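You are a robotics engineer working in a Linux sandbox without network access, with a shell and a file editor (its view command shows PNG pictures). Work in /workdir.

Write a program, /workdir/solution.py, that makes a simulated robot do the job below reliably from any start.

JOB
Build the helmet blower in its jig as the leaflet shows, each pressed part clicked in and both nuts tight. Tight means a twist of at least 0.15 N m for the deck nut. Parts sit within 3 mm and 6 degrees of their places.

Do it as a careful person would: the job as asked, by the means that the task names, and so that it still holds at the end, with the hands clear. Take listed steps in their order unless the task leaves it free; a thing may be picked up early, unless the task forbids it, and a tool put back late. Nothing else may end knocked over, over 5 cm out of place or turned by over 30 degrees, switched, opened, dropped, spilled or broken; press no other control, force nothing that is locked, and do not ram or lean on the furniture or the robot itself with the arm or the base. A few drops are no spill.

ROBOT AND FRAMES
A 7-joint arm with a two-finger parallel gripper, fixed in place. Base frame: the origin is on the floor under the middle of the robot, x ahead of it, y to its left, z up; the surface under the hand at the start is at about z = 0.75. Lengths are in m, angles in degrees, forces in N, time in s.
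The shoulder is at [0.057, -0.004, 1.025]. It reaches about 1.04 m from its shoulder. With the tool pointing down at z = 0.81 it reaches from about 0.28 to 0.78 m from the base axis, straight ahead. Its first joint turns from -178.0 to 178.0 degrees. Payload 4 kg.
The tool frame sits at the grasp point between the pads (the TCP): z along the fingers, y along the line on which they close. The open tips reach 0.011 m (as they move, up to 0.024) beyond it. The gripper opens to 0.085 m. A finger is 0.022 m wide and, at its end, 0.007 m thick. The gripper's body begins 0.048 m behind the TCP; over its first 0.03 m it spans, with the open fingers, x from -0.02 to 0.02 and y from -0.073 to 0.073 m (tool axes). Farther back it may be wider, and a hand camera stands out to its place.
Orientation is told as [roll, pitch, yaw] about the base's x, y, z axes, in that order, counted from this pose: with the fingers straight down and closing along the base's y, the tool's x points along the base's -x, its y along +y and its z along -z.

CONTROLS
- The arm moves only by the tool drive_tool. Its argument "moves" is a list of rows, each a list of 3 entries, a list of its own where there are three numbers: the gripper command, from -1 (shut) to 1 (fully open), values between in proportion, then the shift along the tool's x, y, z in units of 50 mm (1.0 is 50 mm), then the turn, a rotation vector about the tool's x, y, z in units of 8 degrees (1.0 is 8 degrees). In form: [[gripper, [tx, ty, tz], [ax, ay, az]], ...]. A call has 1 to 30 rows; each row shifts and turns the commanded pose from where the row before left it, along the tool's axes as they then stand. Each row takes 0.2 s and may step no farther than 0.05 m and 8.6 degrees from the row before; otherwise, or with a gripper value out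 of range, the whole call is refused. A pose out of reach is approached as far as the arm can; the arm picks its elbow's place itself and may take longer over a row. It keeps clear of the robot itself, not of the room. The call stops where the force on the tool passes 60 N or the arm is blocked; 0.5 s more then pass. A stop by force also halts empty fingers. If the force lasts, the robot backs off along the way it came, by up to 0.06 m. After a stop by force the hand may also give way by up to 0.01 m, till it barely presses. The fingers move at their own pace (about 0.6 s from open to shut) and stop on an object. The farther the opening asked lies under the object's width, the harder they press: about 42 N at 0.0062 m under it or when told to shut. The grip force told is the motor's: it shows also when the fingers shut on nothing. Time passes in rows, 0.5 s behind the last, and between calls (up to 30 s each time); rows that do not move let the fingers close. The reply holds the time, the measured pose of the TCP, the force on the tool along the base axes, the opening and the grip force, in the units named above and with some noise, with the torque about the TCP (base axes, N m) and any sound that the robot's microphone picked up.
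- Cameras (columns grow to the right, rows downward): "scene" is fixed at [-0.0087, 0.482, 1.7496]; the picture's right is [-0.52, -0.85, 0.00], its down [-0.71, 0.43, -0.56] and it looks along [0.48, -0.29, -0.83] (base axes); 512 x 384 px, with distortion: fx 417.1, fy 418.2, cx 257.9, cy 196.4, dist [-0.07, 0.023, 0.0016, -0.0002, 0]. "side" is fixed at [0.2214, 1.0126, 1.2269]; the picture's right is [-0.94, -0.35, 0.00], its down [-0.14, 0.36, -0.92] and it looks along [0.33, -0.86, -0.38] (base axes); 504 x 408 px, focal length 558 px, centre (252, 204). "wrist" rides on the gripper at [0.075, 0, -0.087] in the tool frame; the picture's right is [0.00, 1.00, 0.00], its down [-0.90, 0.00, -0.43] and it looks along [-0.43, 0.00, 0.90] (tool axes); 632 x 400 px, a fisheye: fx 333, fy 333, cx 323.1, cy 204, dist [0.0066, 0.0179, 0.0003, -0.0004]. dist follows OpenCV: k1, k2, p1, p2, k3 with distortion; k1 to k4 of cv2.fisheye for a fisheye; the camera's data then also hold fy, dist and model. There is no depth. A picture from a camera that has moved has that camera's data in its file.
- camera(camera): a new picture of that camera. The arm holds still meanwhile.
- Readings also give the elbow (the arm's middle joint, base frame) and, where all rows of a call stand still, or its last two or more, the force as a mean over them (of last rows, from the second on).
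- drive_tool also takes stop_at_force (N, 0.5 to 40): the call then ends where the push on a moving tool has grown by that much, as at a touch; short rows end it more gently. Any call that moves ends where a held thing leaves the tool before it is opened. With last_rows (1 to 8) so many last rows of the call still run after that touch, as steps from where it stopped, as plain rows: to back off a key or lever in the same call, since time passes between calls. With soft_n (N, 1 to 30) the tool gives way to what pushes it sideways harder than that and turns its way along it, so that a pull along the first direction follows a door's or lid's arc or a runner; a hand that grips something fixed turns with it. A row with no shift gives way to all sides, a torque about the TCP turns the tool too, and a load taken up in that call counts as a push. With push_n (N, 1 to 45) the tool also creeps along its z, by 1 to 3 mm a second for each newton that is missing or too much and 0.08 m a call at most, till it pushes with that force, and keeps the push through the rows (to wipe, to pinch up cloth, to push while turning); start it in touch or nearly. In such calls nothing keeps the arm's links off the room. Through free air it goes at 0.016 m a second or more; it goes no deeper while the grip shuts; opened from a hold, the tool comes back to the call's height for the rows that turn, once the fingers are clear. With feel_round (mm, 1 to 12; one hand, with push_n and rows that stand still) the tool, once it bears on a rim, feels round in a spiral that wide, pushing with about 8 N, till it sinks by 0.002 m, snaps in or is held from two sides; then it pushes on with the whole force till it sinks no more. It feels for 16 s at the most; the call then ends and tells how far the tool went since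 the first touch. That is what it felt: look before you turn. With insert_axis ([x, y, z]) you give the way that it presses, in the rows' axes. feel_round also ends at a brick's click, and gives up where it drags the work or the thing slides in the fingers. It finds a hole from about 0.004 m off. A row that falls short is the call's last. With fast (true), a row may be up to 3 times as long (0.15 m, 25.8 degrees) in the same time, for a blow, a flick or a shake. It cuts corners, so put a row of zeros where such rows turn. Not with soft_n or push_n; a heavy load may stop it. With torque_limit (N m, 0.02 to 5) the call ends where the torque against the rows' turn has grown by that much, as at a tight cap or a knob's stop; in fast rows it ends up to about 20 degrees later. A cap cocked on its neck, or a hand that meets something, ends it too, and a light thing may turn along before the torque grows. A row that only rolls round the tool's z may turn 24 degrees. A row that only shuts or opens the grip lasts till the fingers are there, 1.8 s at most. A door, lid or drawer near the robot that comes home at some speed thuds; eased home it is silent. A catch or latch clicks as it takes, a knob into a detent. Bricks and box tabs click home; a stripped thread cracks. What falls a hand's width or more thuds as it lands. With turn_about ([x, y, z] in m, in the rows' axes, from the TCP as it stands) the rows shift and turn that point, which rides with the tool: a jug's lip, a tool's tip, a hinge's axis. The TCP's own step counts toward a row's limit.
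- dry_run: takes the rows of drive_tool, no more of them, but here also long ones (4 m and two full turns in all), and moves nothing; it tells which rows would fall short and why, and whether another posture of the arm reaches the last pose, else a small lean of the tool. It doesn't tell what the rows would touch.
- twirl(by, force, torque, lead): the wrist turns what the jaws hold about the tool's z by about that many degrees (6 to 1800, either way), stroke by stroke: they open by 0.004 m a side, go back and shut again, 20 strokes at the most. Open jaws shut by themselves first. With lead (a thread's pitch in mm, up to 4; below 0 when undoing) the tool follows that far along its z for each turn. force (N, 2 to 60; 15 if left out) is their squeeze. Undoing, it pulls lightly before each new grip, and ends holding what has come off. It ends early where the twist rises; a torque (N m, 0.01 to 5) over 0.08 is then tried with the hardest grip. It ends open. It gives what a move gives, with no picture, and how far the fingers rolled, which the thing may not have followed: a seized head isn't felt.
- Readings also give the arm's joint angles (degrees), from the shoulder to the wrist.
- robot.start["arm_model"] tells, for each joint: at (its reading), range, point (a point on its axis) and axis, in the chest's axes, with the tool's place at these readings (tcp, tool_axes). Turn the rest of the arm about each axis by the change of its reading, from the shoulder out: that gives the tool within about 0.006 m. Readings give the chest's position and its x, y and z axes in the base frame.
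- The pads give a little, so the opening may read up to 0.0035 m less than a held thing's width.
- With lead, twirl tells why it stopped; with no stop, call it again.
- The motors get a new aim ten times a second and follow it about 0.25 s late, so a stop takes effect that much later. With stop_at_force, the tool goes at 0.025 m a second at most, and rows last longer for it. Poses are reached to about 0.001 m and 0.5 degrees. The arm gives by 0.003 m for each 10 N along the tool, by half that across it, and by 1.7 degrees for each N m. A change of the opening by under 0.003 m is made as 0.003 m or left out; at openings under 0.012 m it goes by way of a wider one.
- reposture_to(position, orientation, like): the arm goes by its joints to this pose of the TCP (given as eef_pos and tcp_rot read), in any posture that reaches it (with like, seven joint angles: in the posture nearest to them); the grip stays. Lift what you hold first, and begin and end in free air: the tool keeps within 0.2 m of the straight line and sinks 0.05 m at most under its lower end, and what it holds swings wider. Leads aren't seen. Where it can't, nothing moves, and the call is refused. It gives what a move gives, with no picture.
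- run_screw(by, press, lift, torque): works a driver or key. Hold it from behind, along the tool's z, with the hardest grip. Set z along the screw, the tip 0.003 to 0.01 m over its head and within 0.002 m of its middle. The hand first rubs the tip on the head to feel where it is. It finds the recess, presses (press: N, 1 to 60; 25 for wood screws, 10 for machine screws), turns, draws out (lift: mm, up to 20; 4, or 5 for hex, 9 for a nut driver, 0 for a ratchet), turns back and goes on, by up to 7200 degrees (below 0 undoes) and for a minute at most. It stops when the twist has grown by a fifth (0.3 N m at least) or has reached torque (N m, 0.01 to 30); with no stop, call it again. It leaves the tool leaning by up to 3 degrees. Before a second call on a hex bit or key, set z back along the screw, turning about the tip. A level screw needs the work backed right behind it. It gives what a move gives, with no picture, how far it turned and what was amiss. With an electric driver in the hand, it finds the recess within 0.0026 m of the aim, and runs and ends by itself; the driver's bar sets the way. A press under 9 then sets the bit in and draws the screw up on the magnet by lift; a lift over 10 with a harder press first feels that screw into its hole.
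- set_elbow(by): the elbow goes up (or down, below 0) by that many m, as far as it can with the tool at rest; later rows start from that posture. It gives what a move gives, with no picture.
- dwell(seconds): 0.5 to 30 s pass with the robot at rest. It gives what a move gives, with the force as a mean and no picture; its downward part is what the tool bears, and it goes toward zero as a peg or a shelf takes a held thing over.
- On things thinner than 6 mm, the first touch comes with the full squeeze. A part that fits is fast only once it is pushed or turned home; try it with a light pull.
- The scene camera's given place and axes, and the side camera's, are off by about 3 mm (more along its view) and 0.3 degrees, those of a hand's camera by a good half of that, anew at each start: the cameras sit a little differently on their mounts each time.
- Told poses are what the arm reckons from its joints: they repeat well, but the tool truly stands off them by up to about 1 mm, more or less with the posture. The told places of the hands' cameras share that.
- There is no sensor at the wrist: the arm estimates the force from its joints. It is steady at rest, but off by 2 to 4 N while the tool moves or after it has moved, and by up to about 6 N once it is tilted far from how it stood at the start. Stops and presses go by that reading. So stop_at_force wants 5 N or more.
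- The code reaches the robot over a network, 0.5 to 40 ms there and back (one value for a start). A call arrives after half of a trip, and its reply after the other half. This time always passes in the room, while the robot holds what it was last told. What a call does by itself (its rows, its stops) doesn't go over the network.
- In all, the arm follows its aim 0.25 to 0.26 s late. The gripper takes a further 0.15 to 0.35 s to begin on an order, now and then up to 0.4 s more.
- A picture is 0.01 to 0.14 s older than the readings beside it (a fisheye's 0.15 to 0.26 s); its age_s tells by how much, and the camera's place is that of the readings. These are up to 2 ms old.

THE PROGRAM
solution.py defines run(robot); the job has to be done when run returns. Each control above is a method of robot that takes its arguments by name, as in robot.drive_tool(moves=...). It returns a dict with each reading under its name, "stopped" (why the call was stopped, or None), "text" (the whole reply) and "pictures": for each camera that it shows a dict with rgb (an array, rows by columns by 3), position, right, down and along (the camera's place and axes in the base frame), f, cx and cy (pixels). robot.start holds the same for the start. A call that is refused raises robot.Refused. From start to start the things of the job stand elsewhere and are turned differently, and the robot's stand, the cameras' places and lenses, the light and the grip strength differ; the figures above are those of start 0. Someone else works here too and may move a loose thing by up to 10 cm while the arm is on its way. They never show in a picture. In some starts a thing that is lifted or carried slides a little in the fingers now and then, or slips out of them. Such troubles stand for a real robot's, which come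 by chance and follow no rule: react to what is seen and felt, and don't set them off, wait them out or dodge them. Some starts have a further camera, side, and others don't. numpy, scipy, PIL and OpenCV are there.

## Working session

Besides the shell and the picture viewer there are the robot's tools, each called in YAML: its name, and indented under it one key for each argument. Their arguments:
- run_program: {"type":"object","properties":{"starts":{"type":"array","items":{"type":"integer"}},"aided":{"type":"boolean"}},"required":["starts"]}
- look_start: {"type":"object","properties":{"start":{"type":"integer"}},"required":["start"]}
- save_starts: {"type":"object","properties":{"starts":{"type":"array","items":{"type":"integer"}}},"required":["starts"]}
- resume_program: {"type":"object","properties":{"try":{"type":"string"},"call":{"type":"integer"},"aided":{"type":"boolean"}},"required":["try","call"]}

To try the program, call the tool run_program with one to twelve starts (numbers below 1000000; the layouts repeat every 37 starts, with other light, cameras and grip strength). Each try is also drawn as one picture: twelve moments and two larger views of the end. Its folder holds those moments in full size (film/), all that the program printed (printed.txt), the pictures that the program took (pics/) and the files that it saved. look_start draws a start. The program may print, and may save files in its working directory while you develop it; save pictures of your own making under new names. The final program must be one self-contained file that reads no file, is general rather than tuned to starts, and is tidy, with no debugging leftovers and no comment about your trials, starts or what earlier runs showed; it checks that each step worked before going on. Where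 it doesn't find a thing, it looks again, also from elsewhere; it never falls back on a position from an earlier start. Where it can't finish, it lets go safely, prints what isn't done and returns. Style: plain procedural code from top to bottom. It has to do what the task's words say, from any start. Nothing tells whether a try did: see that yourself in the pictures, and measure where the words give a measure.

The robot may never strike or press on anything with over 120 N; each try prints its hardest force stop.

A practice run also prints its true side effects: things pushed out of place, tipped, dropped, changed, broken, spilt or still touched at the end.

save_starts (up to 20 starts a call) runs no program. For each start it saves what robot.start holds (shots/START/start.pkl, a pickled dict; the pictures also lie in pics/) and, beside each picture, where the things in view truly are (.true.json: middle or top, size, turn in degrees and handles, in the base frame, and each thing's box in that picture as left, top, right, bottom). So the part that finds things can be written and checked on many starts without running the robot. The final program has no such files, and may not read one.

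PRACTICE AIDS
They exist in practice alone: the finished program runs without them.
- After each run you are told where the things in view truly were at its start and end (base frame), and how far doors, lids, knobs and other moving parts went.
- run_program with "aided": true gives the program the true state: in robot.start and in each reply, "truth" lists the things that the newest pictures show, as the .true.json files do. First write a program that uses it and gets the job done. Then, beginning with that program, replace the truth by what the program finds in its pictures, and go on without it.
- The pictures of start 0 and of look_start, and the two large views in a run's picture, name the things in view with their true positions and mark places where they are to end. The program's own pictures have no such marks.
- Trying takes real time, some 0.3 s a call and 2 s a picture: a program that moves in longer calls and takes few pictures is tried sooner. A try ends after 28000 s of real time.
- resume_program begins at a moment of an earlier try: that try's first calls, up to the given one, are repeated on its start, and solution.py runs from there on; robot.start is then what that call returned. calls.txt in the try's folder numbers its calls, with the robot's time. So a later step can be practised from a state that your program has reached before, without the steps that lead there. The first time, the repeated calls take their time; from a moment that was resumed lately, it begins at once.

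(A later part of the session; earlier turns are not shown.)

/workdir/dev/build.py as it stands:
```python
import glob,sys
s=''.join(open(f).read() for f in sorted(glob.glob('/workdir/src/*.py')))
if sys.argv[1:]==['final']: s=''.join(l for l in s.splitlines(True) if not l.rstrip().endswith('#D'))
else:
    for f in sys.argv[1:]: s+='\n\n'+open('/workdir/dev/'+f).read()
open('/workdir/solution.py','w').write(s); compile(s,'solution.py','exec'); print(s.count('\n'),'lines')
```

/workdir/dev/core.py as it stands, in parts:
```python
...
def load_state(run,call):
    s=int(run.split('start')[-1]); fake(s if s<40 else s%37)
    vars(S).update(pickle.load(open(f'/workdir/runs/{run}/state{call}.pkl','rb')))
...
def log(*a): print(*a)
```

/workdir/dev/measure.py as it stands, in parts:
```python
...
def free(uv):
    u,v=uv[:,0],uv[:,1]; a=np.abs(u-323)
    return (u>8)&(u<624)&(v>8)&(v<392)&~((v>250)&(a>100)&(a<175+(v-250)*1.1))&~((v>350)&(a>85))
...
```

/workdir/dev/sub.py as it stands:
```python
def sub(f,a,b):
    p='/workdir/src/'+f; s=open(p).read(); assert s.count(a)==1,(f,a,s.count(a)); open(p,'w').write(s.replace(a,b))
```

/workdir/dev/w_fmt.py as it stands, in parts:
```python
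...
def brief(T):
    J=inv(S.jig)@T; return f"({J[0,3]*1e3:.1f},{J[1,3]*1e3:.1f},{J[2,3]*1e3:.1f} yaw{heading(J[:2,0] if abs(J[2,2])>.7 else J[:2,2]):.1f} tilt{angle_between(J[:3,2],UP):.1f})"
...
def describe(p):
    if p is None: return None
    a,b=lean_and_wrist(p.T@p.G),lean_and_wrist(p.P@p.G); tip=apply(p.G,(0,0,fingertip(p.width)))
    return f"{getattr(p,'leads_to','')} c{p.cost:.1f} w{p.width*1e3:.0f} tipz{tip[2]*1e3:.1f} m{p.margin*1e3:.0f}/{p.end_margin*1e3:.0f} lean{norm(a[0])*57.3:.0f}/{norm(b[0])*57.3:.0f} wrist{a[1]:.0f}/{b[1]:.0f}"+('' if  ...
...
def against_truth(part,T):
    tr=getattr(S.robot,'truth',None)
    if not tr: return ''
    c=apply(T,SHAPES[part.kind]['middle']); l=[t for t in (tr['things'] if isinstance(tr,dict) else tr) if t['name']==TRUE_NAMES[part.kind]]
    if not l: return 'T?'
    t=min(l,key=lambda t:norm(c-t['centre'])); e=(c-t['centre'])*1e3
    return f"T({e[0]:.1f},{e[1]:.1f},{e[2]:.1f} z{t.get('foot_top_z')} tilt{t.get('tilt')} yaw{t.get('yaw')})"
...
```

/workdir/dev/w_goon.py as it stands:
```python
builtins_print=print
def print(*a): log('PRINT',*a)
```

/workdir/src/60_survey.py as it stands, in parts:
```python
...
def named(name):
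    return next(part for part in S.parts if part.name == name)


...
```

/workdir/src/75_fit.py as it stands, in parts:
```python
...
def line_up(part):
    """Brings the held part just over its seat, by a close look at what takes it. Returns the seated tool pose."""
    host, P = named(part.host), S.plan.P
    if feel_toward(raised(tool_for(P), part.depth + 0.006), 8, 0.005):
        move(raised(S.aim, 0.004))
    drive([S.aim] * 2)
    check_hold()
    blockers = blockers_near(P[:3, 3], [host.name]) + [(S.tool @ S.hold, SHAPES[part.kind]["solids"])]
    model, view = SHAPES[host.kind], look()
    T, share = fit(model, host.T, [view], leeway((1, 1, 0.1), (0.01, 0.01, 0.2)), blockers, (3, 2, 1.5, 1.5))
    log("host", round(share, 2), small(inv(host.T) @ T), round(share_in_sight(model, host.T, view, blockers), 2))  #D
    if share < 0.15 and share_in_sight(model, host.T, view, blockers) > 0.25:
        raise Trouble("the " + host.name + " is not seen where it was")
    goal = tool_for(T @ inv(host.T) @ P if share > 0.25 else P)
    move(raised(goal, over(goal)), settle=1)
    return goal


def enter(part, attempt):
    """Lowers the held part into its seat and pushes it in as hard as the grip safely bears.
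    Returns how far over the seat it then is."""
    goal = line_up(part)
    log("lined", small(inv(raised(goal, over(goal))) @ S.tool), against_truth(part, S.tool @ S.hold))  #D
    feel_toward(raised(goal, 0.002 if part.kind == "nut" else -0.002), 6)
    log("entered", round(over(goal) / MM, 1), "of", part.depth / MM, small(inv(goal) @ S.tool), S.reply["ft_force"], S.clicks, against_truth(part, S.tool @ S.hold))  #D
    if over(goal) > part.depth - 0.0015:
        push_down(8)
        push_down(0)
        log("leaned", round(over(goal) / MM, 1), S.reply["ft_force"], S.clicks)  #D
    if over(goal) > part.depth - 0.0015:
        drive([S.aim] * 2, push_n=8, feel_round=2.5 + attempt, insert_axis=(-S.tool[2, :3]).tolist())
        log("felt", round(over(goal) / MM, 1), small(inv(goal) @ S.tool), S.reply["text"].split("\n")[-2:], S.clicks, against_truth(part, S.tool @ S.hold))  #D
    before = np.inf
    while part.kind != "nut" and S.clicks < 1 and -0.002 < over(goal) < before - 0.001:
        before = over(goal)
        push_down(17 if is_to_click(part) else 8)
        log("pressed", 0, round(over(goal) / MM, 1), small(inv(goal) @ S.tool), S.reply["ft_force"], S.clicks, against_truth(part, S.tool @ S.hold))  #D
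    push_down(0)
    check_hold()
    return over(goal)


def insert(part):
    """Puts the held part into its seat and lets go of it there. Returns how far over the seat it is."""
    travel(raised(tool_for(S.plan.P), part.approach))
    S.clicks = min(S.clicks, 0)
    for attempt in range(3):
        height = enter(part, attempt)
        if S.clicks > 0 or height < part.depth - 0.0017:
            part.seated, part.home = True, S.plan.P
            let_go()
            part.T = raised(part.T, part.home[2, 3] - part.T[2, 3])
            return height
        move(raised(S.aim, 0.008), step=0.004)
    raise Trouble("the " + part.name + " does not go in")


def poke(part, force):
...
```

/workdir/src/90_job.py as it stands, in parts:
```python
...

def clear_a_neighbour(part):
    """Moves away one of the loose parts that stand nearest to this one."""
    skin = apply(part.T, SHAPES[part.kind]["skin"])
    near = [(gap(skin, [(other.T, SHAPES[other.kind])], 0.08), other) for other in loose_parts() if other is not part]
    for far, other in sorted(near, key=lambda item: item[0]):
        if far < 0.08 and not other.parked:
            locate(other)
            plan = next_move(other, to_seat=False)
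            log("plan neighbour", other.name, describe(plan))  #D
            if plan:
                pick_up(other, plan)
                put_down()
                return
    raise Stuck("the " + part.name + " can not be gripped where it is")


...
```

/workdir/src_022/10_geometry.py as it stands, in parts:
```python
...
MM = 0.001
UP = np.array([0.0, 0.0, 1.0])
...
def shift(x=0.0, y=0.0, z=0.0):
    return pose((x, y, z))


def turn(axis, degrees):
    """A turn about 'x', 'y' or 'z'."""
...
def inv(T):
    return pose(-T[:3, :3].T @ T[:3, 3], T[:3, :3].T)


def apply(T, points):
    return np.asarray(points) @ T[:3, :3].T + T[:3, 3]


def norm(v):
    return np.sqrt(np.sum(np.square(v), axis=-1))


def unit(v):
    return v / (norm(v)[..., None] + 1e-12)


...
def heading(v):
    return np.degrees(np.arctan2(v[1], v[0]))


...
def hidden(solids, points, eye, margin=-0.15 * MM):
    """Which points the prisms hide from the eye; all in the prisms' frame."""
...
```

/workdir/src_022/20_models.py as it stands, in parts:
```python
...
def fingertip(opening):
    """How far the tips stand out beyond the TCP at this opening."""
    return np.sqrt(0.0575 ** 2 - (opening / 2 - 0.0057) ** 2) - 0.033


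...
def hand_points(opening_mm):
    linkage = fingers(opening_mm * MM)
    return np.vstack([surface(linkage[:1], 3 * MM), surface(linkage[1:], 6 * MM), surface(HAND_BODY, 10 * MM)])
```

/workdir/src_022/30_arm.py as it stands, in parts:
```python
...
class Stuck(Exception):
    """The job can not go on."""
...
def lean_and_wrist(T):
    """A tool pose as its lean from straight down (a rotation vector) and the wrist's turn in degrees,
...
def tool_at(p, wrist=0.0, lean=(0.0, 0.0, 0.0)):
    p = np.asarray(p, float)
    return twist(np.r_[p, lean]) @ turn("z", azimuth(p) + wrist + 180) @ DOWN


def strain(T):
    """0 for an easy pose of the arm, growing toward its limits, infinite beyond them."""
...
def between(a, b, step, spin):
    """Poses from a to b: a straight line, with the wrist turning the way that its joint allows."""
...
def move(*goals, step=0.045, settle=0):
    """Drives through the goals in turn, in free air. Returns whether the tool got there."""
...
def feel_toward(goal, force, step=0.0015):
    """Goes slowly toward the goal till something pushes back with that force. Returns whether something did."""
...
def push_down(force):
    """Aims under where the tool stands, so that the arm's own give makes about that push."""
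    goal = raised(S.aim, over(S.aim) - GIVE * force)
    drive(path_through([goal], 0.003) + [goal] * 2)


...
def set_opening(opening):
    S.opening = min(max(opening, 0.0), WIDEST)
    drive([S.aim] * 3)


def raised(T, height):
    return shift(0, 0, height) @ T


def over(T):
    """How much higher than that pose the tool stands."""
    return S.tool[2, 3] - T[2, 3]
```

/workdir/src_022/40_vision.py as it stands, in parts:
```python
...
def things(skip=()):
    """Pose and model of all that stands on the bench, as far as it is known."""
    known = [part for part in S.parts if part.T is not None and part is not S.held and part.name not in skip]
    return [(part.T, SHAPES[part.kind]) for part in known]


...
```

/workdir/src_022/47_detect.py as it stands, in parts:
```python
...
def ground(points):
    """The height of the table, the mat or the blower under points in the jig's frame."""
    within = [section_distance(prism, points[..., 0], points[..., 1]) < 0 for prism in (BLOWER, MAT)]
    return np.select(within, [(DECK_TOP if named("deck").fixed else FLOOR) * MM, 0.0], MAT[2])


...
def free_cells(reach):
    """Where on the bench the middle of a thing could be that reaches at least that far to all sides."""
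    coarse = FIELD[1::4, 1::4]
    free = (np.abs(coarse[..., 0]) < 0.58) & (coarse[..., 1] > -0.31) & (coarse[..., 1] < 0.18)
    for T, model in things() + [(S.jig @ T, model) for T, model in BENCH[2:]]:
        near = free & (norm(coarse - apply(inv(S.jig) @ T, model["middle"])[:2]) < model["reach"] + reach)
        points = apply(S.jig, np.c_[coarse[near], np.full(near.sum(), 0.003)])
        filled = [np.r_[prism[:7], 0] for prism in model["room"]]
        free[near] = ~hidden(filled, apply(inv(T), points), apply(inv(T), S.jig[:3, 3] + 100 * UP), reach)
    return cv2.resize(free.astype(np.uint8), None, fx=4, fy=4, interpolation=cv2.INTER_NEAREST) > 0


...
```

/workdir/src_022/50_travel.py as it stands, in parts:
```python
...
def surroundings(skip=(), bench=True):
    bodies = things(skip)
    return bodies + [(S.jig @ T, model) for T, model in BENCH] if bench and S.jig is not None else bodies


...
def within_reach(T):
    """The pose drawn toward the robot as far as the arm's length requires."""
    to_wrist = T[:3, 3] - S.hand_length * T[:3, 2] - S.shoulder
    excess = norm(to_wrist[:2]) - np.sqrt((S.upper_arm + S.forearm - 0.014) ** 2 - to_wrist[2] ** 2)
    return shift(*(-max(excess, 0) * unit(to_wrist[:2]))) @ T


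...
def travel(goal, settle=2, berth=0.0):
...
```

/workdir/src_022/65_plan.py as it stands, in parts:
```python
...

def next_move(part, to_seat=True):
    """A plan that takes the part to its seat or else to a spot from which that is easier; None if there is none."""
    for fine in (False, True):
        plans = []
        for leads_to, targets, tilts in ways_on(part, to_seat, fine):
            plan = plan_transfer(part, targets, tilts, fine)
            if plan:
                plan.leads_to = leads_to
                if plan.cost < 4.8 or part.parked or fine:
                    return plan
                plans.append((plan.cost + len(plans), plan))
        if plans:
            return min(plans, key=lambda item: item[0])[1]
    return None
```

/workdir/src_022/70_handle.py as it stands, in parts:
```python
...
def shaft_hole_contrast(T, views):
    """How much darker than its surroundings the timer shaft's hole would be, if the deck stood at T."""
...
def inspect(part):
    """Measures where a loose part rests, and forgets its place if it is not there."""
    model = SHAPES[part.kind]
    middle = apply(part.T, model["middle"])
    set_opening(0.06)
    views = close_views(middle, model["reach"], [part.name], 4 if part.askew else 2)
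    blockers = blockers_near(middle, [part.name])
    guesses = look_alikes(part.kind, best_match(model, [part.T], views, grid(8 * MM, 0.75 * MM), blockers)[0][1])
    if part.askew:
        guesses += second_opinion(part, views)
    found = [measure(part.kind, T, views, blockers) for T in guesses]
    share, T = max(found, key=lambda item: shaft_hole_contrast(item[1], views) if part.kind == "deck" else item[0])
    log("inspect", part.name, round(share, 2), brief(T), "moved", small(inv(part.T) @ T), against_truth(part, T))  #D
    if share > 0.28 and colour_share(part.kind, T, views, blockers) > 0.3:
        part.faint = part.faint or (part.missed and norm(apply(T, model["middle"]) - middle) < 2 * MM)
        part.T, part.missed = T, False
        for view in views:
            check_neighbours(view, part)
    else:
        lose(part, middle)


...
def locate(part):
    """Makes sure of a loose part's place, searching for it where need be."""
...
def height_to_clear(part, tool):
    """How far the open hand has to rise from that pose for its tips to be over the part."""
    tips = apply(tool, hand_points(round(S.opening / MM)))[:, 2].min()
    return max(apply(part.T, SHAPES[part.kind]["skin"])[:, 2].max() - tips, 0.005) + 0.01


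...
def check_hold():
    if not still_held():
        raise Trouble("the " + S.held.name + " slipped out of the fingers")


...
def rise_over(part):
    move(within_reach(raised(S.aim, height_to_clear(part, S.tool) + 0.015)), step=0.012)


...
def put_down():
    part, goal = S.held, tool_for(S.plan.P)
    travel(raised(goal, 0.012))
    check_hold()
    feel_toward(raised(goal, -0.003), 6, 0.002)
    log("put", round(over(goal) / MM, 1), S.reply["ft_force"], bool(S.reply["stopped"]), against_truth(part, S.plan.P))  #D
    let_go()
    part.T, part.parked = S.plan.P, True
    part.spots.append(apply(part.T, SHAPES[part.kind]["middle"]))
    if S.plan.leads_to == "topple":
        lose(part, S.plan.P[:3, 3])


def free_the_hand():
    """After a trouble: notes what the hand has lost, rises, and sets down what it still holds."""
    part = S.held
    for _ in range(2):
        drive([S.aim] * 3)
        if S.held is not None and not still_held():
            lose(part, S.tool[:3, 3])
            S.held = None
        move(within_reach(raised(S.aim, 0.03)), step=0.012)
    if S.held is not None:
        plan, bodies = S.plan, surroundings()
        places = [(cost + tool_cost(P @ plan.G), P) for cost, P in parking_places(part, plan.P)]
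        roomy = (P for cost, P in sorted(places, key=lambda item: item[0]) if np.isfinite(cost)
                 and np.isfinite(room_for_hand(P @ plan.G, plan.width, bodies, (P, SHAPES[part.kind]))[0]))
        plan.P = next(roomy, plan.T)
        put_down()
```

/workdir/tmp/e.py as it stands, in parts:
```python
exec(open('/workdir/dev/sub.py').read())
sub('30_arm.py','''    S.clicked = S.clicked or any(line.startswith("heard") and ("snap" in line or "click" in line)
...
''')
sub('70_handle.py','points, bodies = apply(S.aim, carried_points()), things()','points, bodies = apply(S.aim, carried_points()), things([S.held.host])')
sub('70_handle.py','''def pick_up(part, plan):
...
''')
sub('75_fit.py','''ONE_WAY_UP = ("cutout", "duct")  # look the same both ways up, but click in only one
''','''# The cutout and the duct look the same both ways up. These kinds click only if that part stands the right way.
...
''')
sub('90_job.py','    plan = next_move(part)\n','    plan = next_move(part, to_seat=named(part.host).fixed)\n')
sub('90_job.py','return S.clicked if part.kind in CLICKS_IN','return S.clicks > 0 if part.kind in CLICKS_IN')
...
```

```bash
cd /workdir && cp -r src src_022b && python3 - <<'E'
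exec(open('dev/sub.py').read())
sub('70_handle.py','''    share, T = max(found, key=lambda item: shaft_hole_contrast(item[1], views) if part.kind == "deck" else item[0])
''','''    merits = [shaft_hole_contrast(T, views) if part.kind == "deck" else share for share, T in found]
    merits[0] += 0.04
    share, T = found[int(np.argmax(merits))]
''')
sub('70_handle.py','''    travel(raised(goal, 0.012))
    check_hold()
    feel_toward(raised(goal, -0.003), 6, 0.002)
''','''    travel(within_reach(raised(goal, 0.04)), settle=1)
    feel_toward(raised(goal, 0.012), 8, 0.005)
    check_hold()
    feel_toward(raised(goal, -0.005), 6, 0.002)
''')
sub('75_fit.py','''    """Lowers the held part into its seat and pushes it in as hard as the grip safely bears.
    Returns how far over the seat it then is."""''','''    """Lowers the held part into its seat and pushes it in as hard as the grip safely bears.
    Returns how far over the seat it is at the first touch and at the end."""''')
sub('75_fit.py','''    if over(goal) > part.depth - 0.0015:
        push_down(8)
''','''    first = over(goal)
    if first > part.depth - 0.0015:
        push_down(8)
''')
sub('75_fit.py','''    check_hold()
    return over(goal)
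''','''    check_hold()
    return first, over(goal)
''')
sub('75_fit.py','''        height = enter(part, attempt)
        if S.clicks > 0 or height < part.depth - 0.0017:
''','''        first, height = enter(part, attempt)
        only_slid = part.kind != "nut" and first > part.depth - 0.0015 and 0.0015 < first - height < 0.6 * part.depth
        if S.clicks > 0 or height < part.depth - 0.0017 and not only_slid:
''')
sub('75_fit.py','''        move(raised(S.aim, 0.008), step=0.004)
    raise''','''        move(raised(S.aim, 0.008), step=0.004)
        if only_slid:
            break
    raise''')
E
sed -n 1,195p src/10_geometry.py | grep -n "^def \|\"\"\"" | head -70; grep -n "room" src/10_geometry.py
```

```text
16:def pose(p=(0, 0, 0), R=None):
24:def shift(x=0.0, y=0.0, z=0.0):
28:def turn(axis, degrees):
29:    """A turn about 'x', 'y' or 'z'."""
38:def twist(v):
39:    """The pose of a shift (m) and a rotation vector (radians)."""
43:def untwist(T):
47:def inv(T):
51:def apply(T, points):
55:def norm(v):
59:def unit(v):
63:def wrap(degrees):
67:def heading(v):
71:def angle_between(a, b):
77:def box(dx, dy, z0, z1, at=(0, 0), corner=0.0, wall=0.0):
78:    """An upright prism with rounded corners, hollow if it has a wall. Sizes are given in mm."""
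82:def rod(diameter, z0, z1, at=(0, 0), wall=0.0):
86:def outline(prism, inset, step):
87:    """Points round a prism's section, and the outward normals there."""
107:def section_distance(prism, x, y):
108:    """Signed distance in the plane from a prism's outer outline."""
114:def distance(solids, points):
115:    """Signed distance of points from a set of prisms, in the prisms' frame."""
126:def hidden(solids, points, eye, margin=-0.15 * MM):
127:    """Which points the prisms hide from the eye; all in the prisms' frame."""
146:def line_samples(a, b, step):
152:def shape(drawn, holes=(), lines=(), plain=(), bulk=(), step=2.0):
153:    """A thing's model. drawn: prisms whose edges show; holes: rims on a face; lines: further edges (mm);
154:    plain: prisms that hide things but show no edges; bulk: prisms that only the hand has to keep clear of."""
180:def visible_edges(model, eye):
181:    """The points and tangents of the edges and outlines that an eye sees, in the model's frame."""
166:    room = list(drawn) + list(plain) + list(bulk)
168:    for prism in room:
174:    weight = np.average([[0, 0, p[2:4].mean()] for p in room], 0, [p[4] * p[5] * (p[3] - p[2]) for p in room])
176:                rounded=[p for p in drawn if p[6] > 0], solids=list(drawn) + list(plain), room=room,
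```

```bash
cd /workdir && python3 - <<'E'
exec(open('dev/sub.py').read())
sub('65_plan.py','''def next_move(part, to_seat=True):''','''def plan_push(part):
    """The best way to push a part toward more room with the shut fingertips: the tool's first and last pose, or None."""
    model, hand, bodies = SHAPES[part.kind], hand_points(0), surroundings([part.name])
    skin, walls = apply(part.T, model["skin"]), things([part.name]) + [(S.jig, FILTER_STANDS)]
    foot = np.r_[apply(part.T, model["weight"])[:2], ground(apply(inv(S.jig) @ part.T, model["middle"])) + S.jig[2, 3]]
    options, sides = [], [turn("z", yaw)[:3, 0] for yaw in range(0, 360, 15)]
    for way in sides:
        rooms = [gap(skin + far * way + 2 * MM * UP, walls) for far in np.arange(0, 0.105, 0.01)]
        rooms = np.array(list(itertools.takewhile(lambda room: room > min(rooms[0], 0) - 1.5 * MM, rooms)))
        far = 0.01 * np.argmax(rooms - 0.001 * np.arange(len(rooms)))
        if far > 0 and apply(inv(S.jig), foot + far * way)[1] > -0.24:
            for wrist, height, lean in itertools.product(range(-120, 121, 30), (0.003, 0.008), [0 * UP] + sides[::6]):
                start = tool_at(foot - 0.008 * way, wrist, 0.3 * lean)
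                start = raised(start, foot[2] + height - apply(start, hand)[:, 2].min())
                options.append((rooms.max() - height - 0.004 * norm(lean), start, way, far))
    for _, start, way, far in sorted(options, key=lambda option: -option[0]):
        while gap(apply(start, hand), [(part.T, model)], 3 * MM) < 3 * MM:
            start = shift(*-2 * MM * way) @ start
        end = shift(*(far + 0.003) * way) @ start
        path = [raised(start, 0.02), raised(start, 0.008), start] + between(start, end, 0.01, 90)
        if np.isfinite(strain(start) + strain(end)) and all(gap(apply(T, hand), bodies, 1.5 * MM) >= 1.5 * MM for T in path):
            return start, end
    return None


def next_move(part, to_seat=True):''')
sub('70_handle.py','''def free_the_hand():''','''def push(part, start, end):
    """Pushes a loose part along with the shut fingertips."""
    set_opening(0.0)
    travel(within_reach(raised(start, height_to_clear(part, start))))
    if not feel_toward(start, 8, 0.005):
        feel_toward(end, 10, 0.004)
        part.T, part.askew, part.parked = shift(*(S.tool - start)[:3, 3]) @ part.T, True, False
    move(shift(*0.003 * unit((start - end)[:3, 3])) @ S.aim)
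    rise_over(part)


def free_the_hand():''')
sub('90_job.py','''def clear_a_neighbour(part):
    """Moves away one of the loose parts that stand nearest to this one."""''','''def make_room(part):
    """Moves away one of the loose parts that stand nearest to this one, or else pushes it into the open."""''')
sub('90_job.py','''    raise Stuck("the " + part.name + " can not be gripped where it is")
''','''    way = plan_push(part)
    log("plan push", way and (brief(way[0]), brief(way[1])))  #D
    if way is None:
        raise Stuck("the " + part.name + " can not be gripped where it is")
    push(part, *way)
''')
sub('90_job.py','clear_a_neighbour(part)\n        return False','make_room(part)\n        return False')
E
cat > dev/t15.py <<'E'
exec(open('/workdir/dev/core.py').read())
import os
def at(x,y,z,yaw,tilt):
    return S.jig@shift(x*MM,y*MM,z*MM)@turn('z',yaw)@turn('y',tilt)
cases=[('022_start199',608,'prop 1',(117,66.5,8.7,-87.2,90)),('022_start199',64,'fan',(147.3,-21.7,21.5,-156.8,180)),
 ('022_start199',497,'timer wheel',(97,-32.5,11.5,10,90)),('022_start199',521,'heater ring',(105.2,34,20.7,82.1,90)),('022_start199',175,'cutout',(-25.9,-9.5,10.8,-165.2,90)),
 ('022_start199',256,'right nut',(107,10,0,0,0)),('022_start199',256,'right nut',(0,-82,0,0,0)),('022_start199',256,'right nut',(157,40,0,0,0)),('022_start199',608,'prop 1',(-40,-80,8.7,0,90)),('022_start199',608,'prop 1',(-40,80,8.7,0,90))]
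for run,c,name,p in cases:
    load_state(run,c); part=named(name); part.T=at(*p); part.parked=False; t=time.time(); S.grasps_tried=[]
    if '-m' in sys.argv: print('  move',describe(next_move(part)),f'{time.time()-t:.0f}s'); t=time.time()
    w=plan_push(part)
    print(name,p,w and (brief(w[0]),brief(w[1]),round(lean_and_wrist(w[0])[1])),f'{time.time()-t:.0f}s',flush=True)
    if w:
        part.T=shift(*(w[1]-w[0])[:3,3])@part.T; print('   then',describe(next_move(part)),flush=True)
E
timeout 560 python3 dev/t15.py -m
```

```text
  move None 34s
prop 1 (117, 66.5, 8.7, -87.2, 90) ('(104.3,77.4,34.5 yaw113.6 tilt162.9)', '(130.7,-22.1,34.5 yaw113.6 tilt162.9)', 28) 4s
   then bench c2.9 w13 tipz47.4 m5/5 lean15/15 wrist14/-6 to(516.9,-148.8,2.7 yaw-150.1 tilt90.0)
  move bench c1.6 w54 tipz14.4 m5/5 lean0/0 wrist7/4 to(480.0,-170.0,15.5 yaw-24.4 tilt180.0) 5s
fan (147.3, -21.7, 21.5, -156.8, 180) ('(107.3,-21.6,34.7 yaw-9.3 tilt162.9)', '(190.3,-21.8,34.8 yaw-9.3 tilt162.9)', -94) 11s
   then topple c3.4 w54 tipz5.7 m5/5 lean69/51 wrist44/-44 to(369.3,-170.0,17.3 yaw179.9 tilt60.0)
  move topple c7.2 w23 tipz2.6 m3/5 lean32/27 wrist-71/-16 to(476.3,-171.3,0.5 yaw1.8 tilt35.0) 9s
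timer wheel (97, -32.5, 11.5, 10, 90) None 7s
  move None 42s
heater ring (105.2, 34, 20.7, 82.1, 90) ('(107.2,14.9,35.1 yaw-35.4 tilt162.9)', '(107.4,97.9,35.1 yaw-35.4 tilt162.9)', -120) 2s
   then bench c3.2 w42 tipz17.9 m5/5 lean35/55 wrist-4/-51 to(300.0,-170.0,-6.0 yaw-0.2 tilt0.0)
  move None 8s
cutout (-25.9, -9.5, 10.8, -165.2, 90) None 1s
  move seat c4.1 w22 tipz6.0 m5/5 lean11/11 wrist-70/-47 5s
right nut (107, 10, 0, 0, 0) ('(107.0,36.0,35.1 yaw-35.6 tilt162.9)', '(106.8,-67.0,35.1 yaw-35.6 tilt162.9)', -120) 5s
   then seat c2.4 w22 tipz4.0 m5/5 lean0/0 wrist-9/43
  move seat c2.8 w22 tipz4.0 m5/5 lean0/0 wrist-11/43 10s
right nut (0, -82, 0, 0, 0) None 7s
  move seat c3.1 w22 tipz4.0 m5/5 lean0/0 wrist-80/43 1s
right nut (157, 40, 0, 0, 0) ('(156.9,14.0,27.3 yaw80.0 tilt180.0)', '(157.1,97.0,27.3 yaw80.0 tilt180.0)', 0) 1s
   then seat c3.3 w22 tipz4.0 m5/5 lean0/0 wrist-52/43
  move None 25s
prop 1 (-40, -80, 8.7, 0, 90) None 10s
  move None 32s
prop 1 (-40, 80, 8.7, 0, 90) None 10s
```

```bash
cd /workdir && python3 - <<'E'
import re
s=open('src/65_plan.py').read()
a=s.index('def plan_push'); b=s.index('def next_move')
s=s[:a]+'''def ways_into_the_open(part):
    """The straight pushes that give a part on the bench more room: (the room gained, direction, length)."""
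    skin = apply(part.T, SHAPES[part.kind]["skin"])
    walls = [(T, {**model, "room": filled(model)}) for T, model in things([part.name]) + [(S.jig, FILTER_STANDS)]]
    now = gap(skin, walls)
    for way in [(S.jig @ turn("z", yaw))[:3, 0] for yaw in range(0, 360, 15)] if now > -0.004 else []:
        rooms = [gap(skin + far * way, walls) - 0.05 * far for far in np.arange(0, 0.145, 0.01)]
        rooms = list(itertools.takewhile(lambda item: item[1] + 0.0005 * item[0] > min(now, 0) - 0.001, enumerate(rooms)))
        steps, room = max(rooms, key=lambda item: item[1])
        if room > now + 0.004 and apply(inv(S.jig), skin + 0.01 * steps * way)[:, 1].min() > -0.26:
            yield room - now, way, 0.01 * steps


def plan_push(part):
    """The best way to push a part into the open with the shut fingertips: the tool's first and last pose, or None."""
    model, hand, bodies = SHAPES[part.kind], hand_points(0), surroundings([part.name])
    weight = apply(part.T, model["weight"])
    floor = S.jig[2, 3] + ground(apply(inv(S.jig), weight))
    leans = [0 * UP] + [lean * turn("z", yaw)[:3, 0] for lean in (0.3, 0.6) for yaw in range(0, 360, 45)]
    options = [(gain - height - 0.01 * norm(lean), way, far, wrist, height, lean) for gain, way, far in ways_into_the_open(part)
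               for wrist, height, lean in itertools.product(range(-120, 121, 30), (0.003, 0.009), leans)]
    for _, way, far, wrist, height, lean in sorted(options, key=lambda option: -option[0])[:2000]:
        start = tool_at(weight, wrist, lean) @ shift(0, 0, -fingertip(0) + 0.004)
        start = raised(start, floor + height - apply(start, hand)[:, 2].min())
        while gap(apply(start, hand), [(part.T, model)], 3 * MM) < 3 * MM:
            start = shift(*-3 * MM * way) @ start
        end = shift(*(far + 0.004) * way) @ start
        path = [start, raised(start, 0.008), raised(start, 0.02)] + between(start, end, 0.01, 90)
        if np.isfinite(strain(start) + strain(end)) and all(gap(apply(T, hand), bodies, 1.5 * MM) >= 1.5 * MM for T in path):
            return start, end
    return None


'''+s[b:]
open('src/65_plan.py','w').write(s)
exec(open('dev/sub.py').read())
sub('47_detect.py','''        filled = [np.r_[prism[:7], 0] for prism in model["room"]]
        free[near] = ~hidden(filled, apply''','''        free[near] = ~hidden(filled(model), apply''')
sub('10_geometry.py','''def visible_edges(model, eye):''','''def filled(model):
    """The room that a thing takes up, with its hollows."""
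    return [np.r_[prism[:7], 0] for prism in model["room"]]


def visible_edges(model, eye):''')
E
timeout 560 python3 dev/t15.py
```

```text
prop 1 (117, 66.5, 8.7, -87.2, 90) ('(119.2,87.3,35.8 yaw-34.6 tilt162.8)', '(119.2,-56.7,35.8 yaw-34.6 tilt162.8)', -121) 8s
   then bench c2.8 w13 tipz29.3 m5/5 lean0/0 wrist11/-5 to(516.9,-148.8,2.7 yaw-150.1 tilt90.0)
fan (147.3, -21.7, 21.5, -156.8, 180) ('(108.3,-5.2,35.9 yaw-38.7 tilt162.8)', '(172.4,-42.2,35.9 yaw-38.7 tilt162.8)', -125) 11s
   then topple c3.4 w54 tipz5.7 m5/5 lean69/51 wrist43/-44 to(369.3,-170.0,17.3 yaw179.9 tilt60.0)
timer wheel (97, -32.5, 11.5, 10, 90) ('(114.8,-1.4,30.4 yaw-39.7 tilt145.7)', '(114.8,-75.4,30.4 yaw-39.7 tilt145.7)', -119) 5s
   then topple c3.8 w23 tipz9.0 m5/5 lean14/41 wrist-73/-16 to(476.3,-171.3,0.5 yaw19.9 tilt35.0)
heater ring (105.2, 34, 20.7, 82.1, 90) ('(111.5,14.6,29.8 yaw-33.7 tilt162.8)', '(111.5,98.6,29.8 yaw-33.7 tilt162.8)', -119) 0s
   then bench c3.2 w42 tipz17.9 m5/5 lean35/55 wrist-4/-51 to(300.0,-170.0,-6.0 yaw-0.2 tilt0.0)
cutout (-25.9, -9.5, 10.8, -165.2, 90) None 0s
right nut (107, 10, 0, 0, 0) ('(113.0,37.0,28.5 yaw85.7 tilt162.9)', '(113.0,-67.0,28.5 yaw85.7 tilt162.9)', 0) 2s
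   then seat c2.4 w22 tipz4.0 m5/5 lean0/0 wrist6/43
right nut (0, -82, 0, 0, 0) None 8s
right nut (157, 40, 0, 0, 0) ('(157.0,13.0,27.3 yaw80.2 tilt180.0)', '(157.0,97.0,27.3 yaw80.2 tilt180.0)', 1) 0s
   then seat c3.4 w22 tipz4.0 m5/5 lean0/0 wrist-52/43
prop 1 (-40, -80, 8.7, 0, 90) None 14s
prop 1 (-40, 80, 8.7, 0, 90) None 15s
```

```bash
cd /workdir && python3 - <<'E'
s=open('src/65_plan.py').read()
a=s.index('    leans = [0 * UP]'); b=s.index('        start = raised(start, floor')
s=s[:a]+'''    leans = [(0, 0)] + list(itertools.product((18, 36), range(0, 360, 45)))
    options = [(gain - height - lean / 5000, way, far, turn("z", side) @ turn("x", lean) @ turn("z", yaw - side) @ DOWN, height)
               for gain, way, far in ways_into_the_open(part)
               for yaw, height, (lean, side) in itertools.product(range(0, 360, 90), (0.003, 0.009), leans)]
    for _, way, far, attitude, height in sorted(options, key=lambda option: -option[0]):
        start = shift(*weight) @ turn("z", heading(way)) @ attitude @ shift(0, 0, 0.004 - fingertip(0))
'''+s[b:]
open('src/65_plan.py','w').write(s)
E
timeout 560 python3 dev/t15.py
```

```text
prop 1 (117, 66.5, 8.7, -87.2, 90) ('(125.4,81.3,34.3 yaw90.0 tilt162.0)', '(125.4,-62.7,34.3 yaw90.0 tilt162.0)', 6) 4s
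   then bench c2.8 w13 tipz29.3 m5/5 lean0/0 wrist11/-5 to(516.9,-148.8,2.7 yaw-150.1 tilt90.0)
fan (147.3, -21.7, 21.5, -156.8, 180) ('(107.8,-6.1,28.3 yaw150.0 tilt162.0)', '(171.9,-43.1,28.3 yaw150.0 tilt162.0)', 65) 2s
   then topple c3.4 w54 tipz5.7 m5/5 lean69/51 wrist43/-44 to(369.3,-170.0,17.3 yaw179.9 tilt60.0)
timer wheel (97, -32.5, 11.5, 10, 90) ('(115.2,-4.4,29.1 yaw-180.0 tilt144.0)', '(115.2,-78.4,29.1 yaw-180.0 tilt144.0)', 96) 3s
   then topple c3.8 w23 tipz9.0 m5/5 lean14/41 wrist-73/-16 to(476.3,-171.3,0.5 yaw19.9 tilt35.0)
heater ring (105.2, 34, 20.7, 82.1, 90) ('(113.5,15.9,28.3 yaw90.0 tilt162.0)', '(113.5,99.9,28.3 yaw90.0 tilt162.0)', 5) 0s
   then bench c3.2 w42 tipz17.9 m5/5 lean35/55 wrist-4/-51 to(300.0,-170.0,-6.0 yaw-0.2 tilt0.0)
cutout (-25.9, -9.5, 10.8, -165.2, 90) None 0s
right nut (107, 10, 0, 0, 0) ('(113.2,37.0,28.3 yaw90.0 tilt162.0)', '(113.2,-67.0,28.3 yaw90.0 tilt162.0)', 5) 1s
   then seat c2.4 w22 tipz4.0 m5/5 lean0/0 wrist6/43
right nut (0, -82, 0, 0, 0) ('(18.6,-90.4,30.1 yaw-6.0 tilt144.0)', '(-105.4,-90.4,30.1 yaw-6.0 tilt144.0)', -98) 5s
   then seat c2.4 w22 tipz4.0 m5/5 lean0/0 wrist-27/43
right nut (157, 40, 0, 0, 0) ('(157.0,10.0,27.3 yaw-0.0 tilt180.0)', '(157.0,94.0,27.3 yaw-0.0 tilt180.0)', -80) 0s
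   then seat c3.4 w22 tipz4.0 m5/5 lean0/0 wrist-52/43
prop 1 (-40, -80, 8.7, 0, 90) None 12s
prop 1 (-40, 80, 8.7, 0, 90) ('(59.2,86.2,28.2 yaw-0.0 tilt162.0)', '(-84.8,86.2,28.2 yaw-0.0 tilt162.0)', -91) 11s
   then bench c4.6 w13 tipz29.3 m5/5 lean35/55 wrist69/61 to(-240.0,-170.0,-6.0 yaw19.9 tilt0.0)
```

```bash
cd /workdir && cat > dev/w_push.py <<'E'
# dev: practises pushing
def ways_into_the_open(part):
    skin=apply(part.T,SHAPES[part.kind]['skin']); walls=things([part.name])+[(S.jig,FILTER_STANDS)]
    for yaw in range(0,360,30):
        way=(S.jig@turn('z',yaw))[:3,0]
        g=min(gap(skin+far*way,walls) for far in np.arange(0.01,0.08,0.01))
        if g>0.004 and abs(apply(inv(S.jig),skin+0.07*way)[:,1].mean()+0.08)<0.13: yield g+0.001*np.cos(np.radians(yaw+90)),way,0.07
def build():
    for name in ('motor','timer','right nut','timer wheel','cutout','fan'):
        part=named(name); locate(part); w=plan_push(part)
        log('PUSH',name,brief(part.T),w and (brief(w[0]),brief(w[1])))
        if w:
            push(part,*w); log('PUSHED',brief(part.T),S.reply['ft_force']); locate(part); log('NOW',brief(part.T),against_truth(part,part.T))
    raise Stuck('end of practice')
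E
python3 dev/build.py w_fmt.py w_log.py w_goon.py w_push.py
```

```text
2250 lines
```

run_program:
  starts: [205]
  aided: true

```text
start 205: the program ran to its end; ended at 337 s after 151 calls; force stops 0; side effects: none; picture: runs/023_start205/film.png
truly, at the start (base frame, m): air filter middle [0.562, -0.065, 0.78], turned -90.0 degrees; air filter middle [0.562, -0.11, 0.78], turned -90.0 degrees; blower deck middle [0.522, 0.283, 0.785], turned -90.0 degrees; heater ring middle [0.585, -0.172, 0.771], turned -54.0 degrees; fan motor middle [0.49, -0.048, 0.771], turned 75.0 degrees; fan middle [0.464, -0.151, 0.767], turned -75.0 degrees; thermal cutout middle [0.477, -0.215, 0.77], turned -90.0 degrees; timer middle [0.436, -0.051, 0.766], turned -71.0 degrees; deck nut middle [0.564, 0.507, 0.762], turned -87.0 degrees; deck nut middle [0.451, 0.443, 0.762], turned 35.0 degrees; air duct middle [0.562, -0.25, 0.801], turned -90.0 degrees; nozzle guard middle [0.548, -0.342, 0.774], turned -137.0 degrees; timer wheel middle [0.47, -0.286, 0.763], turned 146.0 degrees; liner prop middle [0.53, 0.405, 0.798], turned -90.0 degrees; liner prop middle [0.58, 0.405, 0.798], turned -90.0 degrees; liner prop middle [0.53, 0.46, 0.798], turned -90.0 degrees
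truly, at the end (base frame, m): air filter middle [0.562, -0.065, 0.78], turned -90.0 degrees; air filter middle [0.562, -0.11, 0.78], turned -90.0 degrees; blower deck middle [0.522, 0.283, 0.785], turned -90.0 degrees; heater ring middle [0.585, -0.172, 0.771], turned -54.0 degrees; fan motor middle [0.492, -0.048, 0.771], turned -13.0 degrees; fan middle [0.401, -0.12, 0.761], turned -73.0 degrees; thermal cutout middle [0.399, -0.215, 0.757], turned -90.0 degrees; timer middle [0.401, 0.012, 0.76], turned -88.0 degrees; deck nut middle [0.496, 0.508, 0.762], turned -84.0 degrees; deck nut middle [0.451, 0.443, 0.762], turned 35.0 degrees; air duct middle [0.562, -0.25, 0.801], turned -90.0 degrees; nozzle guard middle [0.548, -0.342, 0.774], turned -137.0 degrees; timer wheel middle [0.4, -0.286, 0.757], turned 153.0 degrees; liner prop middle [0.53, 0.405, 0.798], turned -90.0 degrees; liner prop middle [0.58, 0.405, 0.798], turned -90.0 degrees; liner prop middle [0.53, 0.46, 0.798], turned -90.0 degrees
```

```bash
cd /workdir && grep -E "PUSH|NOW|TROUBLE|STUCK|inspect|Error" runs/023_start205/log.txt | cut -c1-190
```

```text
[43 78s 94r] inspect motor 0.52 (138.0,-36.7,14.5 yaw168.2 tilt90.0) moved [-0.1 0.0 0.2 -1.5 0.6 0.0] T(-0.5,-0.6,0.0 z[0.756, 0.786] tilt90 yaw75.0)
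[43 78s 94r] PUSH motor (138.0,-36.7,14.5 yaw168.2 tilt90.0) None
[48 89s 107r] inspect timer 0.62 (108.9,-54.0,9.8 yaw-70.5 tilt90.0) moved [-0.7 -0.5 0.1 -0.4 0.5 -0.7] T(-0.5,-0.3,0.3 z[0.756, 0.776] tilt90 yaw-71.0)
[48 89s 110r] PUSH timer (108.9,-54.0,9.8 yaw-70.5 tilt90.0) ('(151.1,-64.1,30.0 yaw36.0 tilt144.0)', '(87.0,-101.1,30.0 yaw36.0 tilt144.0)')
[54 106s 135r] PUSHED (45.8,-91.3,9.8 yaw-70.5 tilt90.0) [-0.4, -2.0, 0.1]
[63 126s 166r] inspect timer 0.62 (56.1,-86.7,3.8 yaw-87.6 tilt90.0) moved [11.2 -6.0 -0.9 -0.0 -17.1 -0.0] T(-0.2,-0.5,0.2 z[0.75, 0.77] tilt90 yaw-88.0)
[63 126s 166r] NOW (56.1,-86.7,3.8 yaw-87.6 tilt90.0) T(-0.2,-0.5,0.2 z[0.75, 0.77] tilt90 yaw-88.0)
[68 147s 186r] inspect right nut 0.67 (-437.1,42.5,0.0 yaw-0.0 tilt0.1) moved [-0.2 -0.2 0.7 0.6 0.9 0.0] T(-0.2,-0.7,0.1 z[0.756, 0.768] tilt0 yaw-87.0)
[68 147s 187r] PUSH right nut (-437.1,42.5,0.0 yaw-0.0 tilt0.1) ('(-437.1,66.2,28.5 yaw180.0 tilt162.0)', '(-437.1,-7.8,28.5 yaw180.0 tilt162.0)')
[74 163s 208r] PUSHED (-436.8,-31.5,1.0 yaw-0.0 tilt0.1) [-0.3, 0.4, 1.1]
[85 190s 234r] inspect right nut 0.52 (-438.4,-25.8,0.0 yaw-0.0 tilt0.1) moved [-1.6 5.7 -1.0 0.0 -0.0 0.0] T(-0.4,-0.5,0.1 z[0.756, 0.768] tilt0 yaw-84.0)
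[85 190s 234r] NOW (-438.4,-25.8,0.0 yaw-0.0 tilt0.1) T(-0.4,-0.5,0.1 z[0.756, 0.768] tilt0 yaw-84.0)
[90 204s 247r] inspect timer wheel 0.61 (355.9,-52.8,0.0 yaw0.0 tilt0.1) moved [-0.1 -0.4 -0.3 0.4 -0.4 0.0] T(-0.6,-0.8,0.5 z[0.756, 0.77] tilt0 yaw146.0)
[90 204s 247r] PUSH timer wheel (355.9,-52.8,0.0 yaw0.0 tilt0.1) ('(356.0,-25.8,27.0 yaw90.0 tilt179.9)', '(356.0,-99.8,27.0 yaw90.0 tilt179.9)')
[96 218s 263r] PUSHED (355.9,-126.2,0.5 yaw0.0 tilt0.1) [-0.1, 0.0, -0.9]
[105 237s 287r] inspect timer wheel 0.67 (356.0,-122.6,-6.0 yaw0.0 tilt0.1) moved [0.0 3.6 -6.5 0.0 0.0 0.0] T(-0.4,-0.9,0.4 z[0.75, 0.764] tilt0 yaw153.0)
[105 237s 287r] NOW (356.0,-122.6,-6.0 yaw0.0 tilt0.1) T(-0.4,-0.9,0.4 z[0.75, 0.764] tilt0 yaw153.0)
[110 248s 298r] inspect cutout 0.74 (284.9,-45.4,0.0 yaw0.2 tilt0.1) moved [-0.3 -0.0 0.2 -0.6 0.1 -0.2] T(-0.2,-0.8,0.5 z[0.756, 0.784] tilt0 yaw-90.0)
[110 248s 299r] PUSH cutout (284.9,-45.4,0.0 yaw0.2 tilt0.1) ('(284.9,-24.3,27.0 yaw90.0 tilt179.9)', '(284.9,-98.3,27.0 yaw90.0 tilt179.9)')
[116 262s 314r] PUSHED (284.9,-119.1,-0.5 yaw0.2 tilt0.1) [1.0, -1.2, -0.5]
[125 281s 341r] inspect cutout 0.67 (284.7,-137.6,0.8 yaw90.0 tilt90.0) moved [-0.3 -18.5 1.3 0.2 127.2 127.2] T(-0.7,-0.7,0.4 z[0.75, 0.764] tilt90 yaw-90.0)
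[125 281s 341r] NOW (284.7,-137.6,0.8 yaw90.0 tilt90.0) T(-0.7,-0.7,0.4 z[0.75, 0.764] tilt90 yaw-90.0)
[130 294s 356r] inspect fan 0.58 (220.1,-58.6,0.0 yaw15.0 tilt0.1) moved [-0.1 -0.5 -0.2 0.3 0.1 -0.0] T(-0.5,-0.0,0.3 z[0.756, 0.778] tilt0 yaw-75.0)
[130 294s 356r] PUSH fan (220.1,-58.6,0.0 yaw15.0 tilt0.1) ('(241.1,-22.2,27.1 yaw60.0 tilt179.9)', '(204.1,-86.3,27.1 yaw60.0 tilt179.9)')
[136 310s 376r] PUSHED (183.4,-122.2,-0.3 yaw15.0 tilt0.1) [-1.3, -1.7, 0.7]
[146 326s 399r] inspect fan 0.6 (189.4,-121.7,-6.0 yaw17.7 tilt0.1) moved [5.9 -1.1 -5.7 -0.0 0.0 2.7] T(-0.7,-0.4,0.2 z[0.75, 0.772] tilt0 yaw-73.0)
[146 326s 399r] NOW (189.4,-121.7,-6.0 yaw17.7 tilt0.1) T(-0.7,-0.4,0.2 z[0.75, 0.772] tilt0 yaw-73.0)
[146 326s 399r] STUCK end of practice
```

```bash
cd /workdir && python3 dev/build.py w_fmt.py w_log.py w_goon.py && cp -r src src_024
```

```text
2234 lines
```

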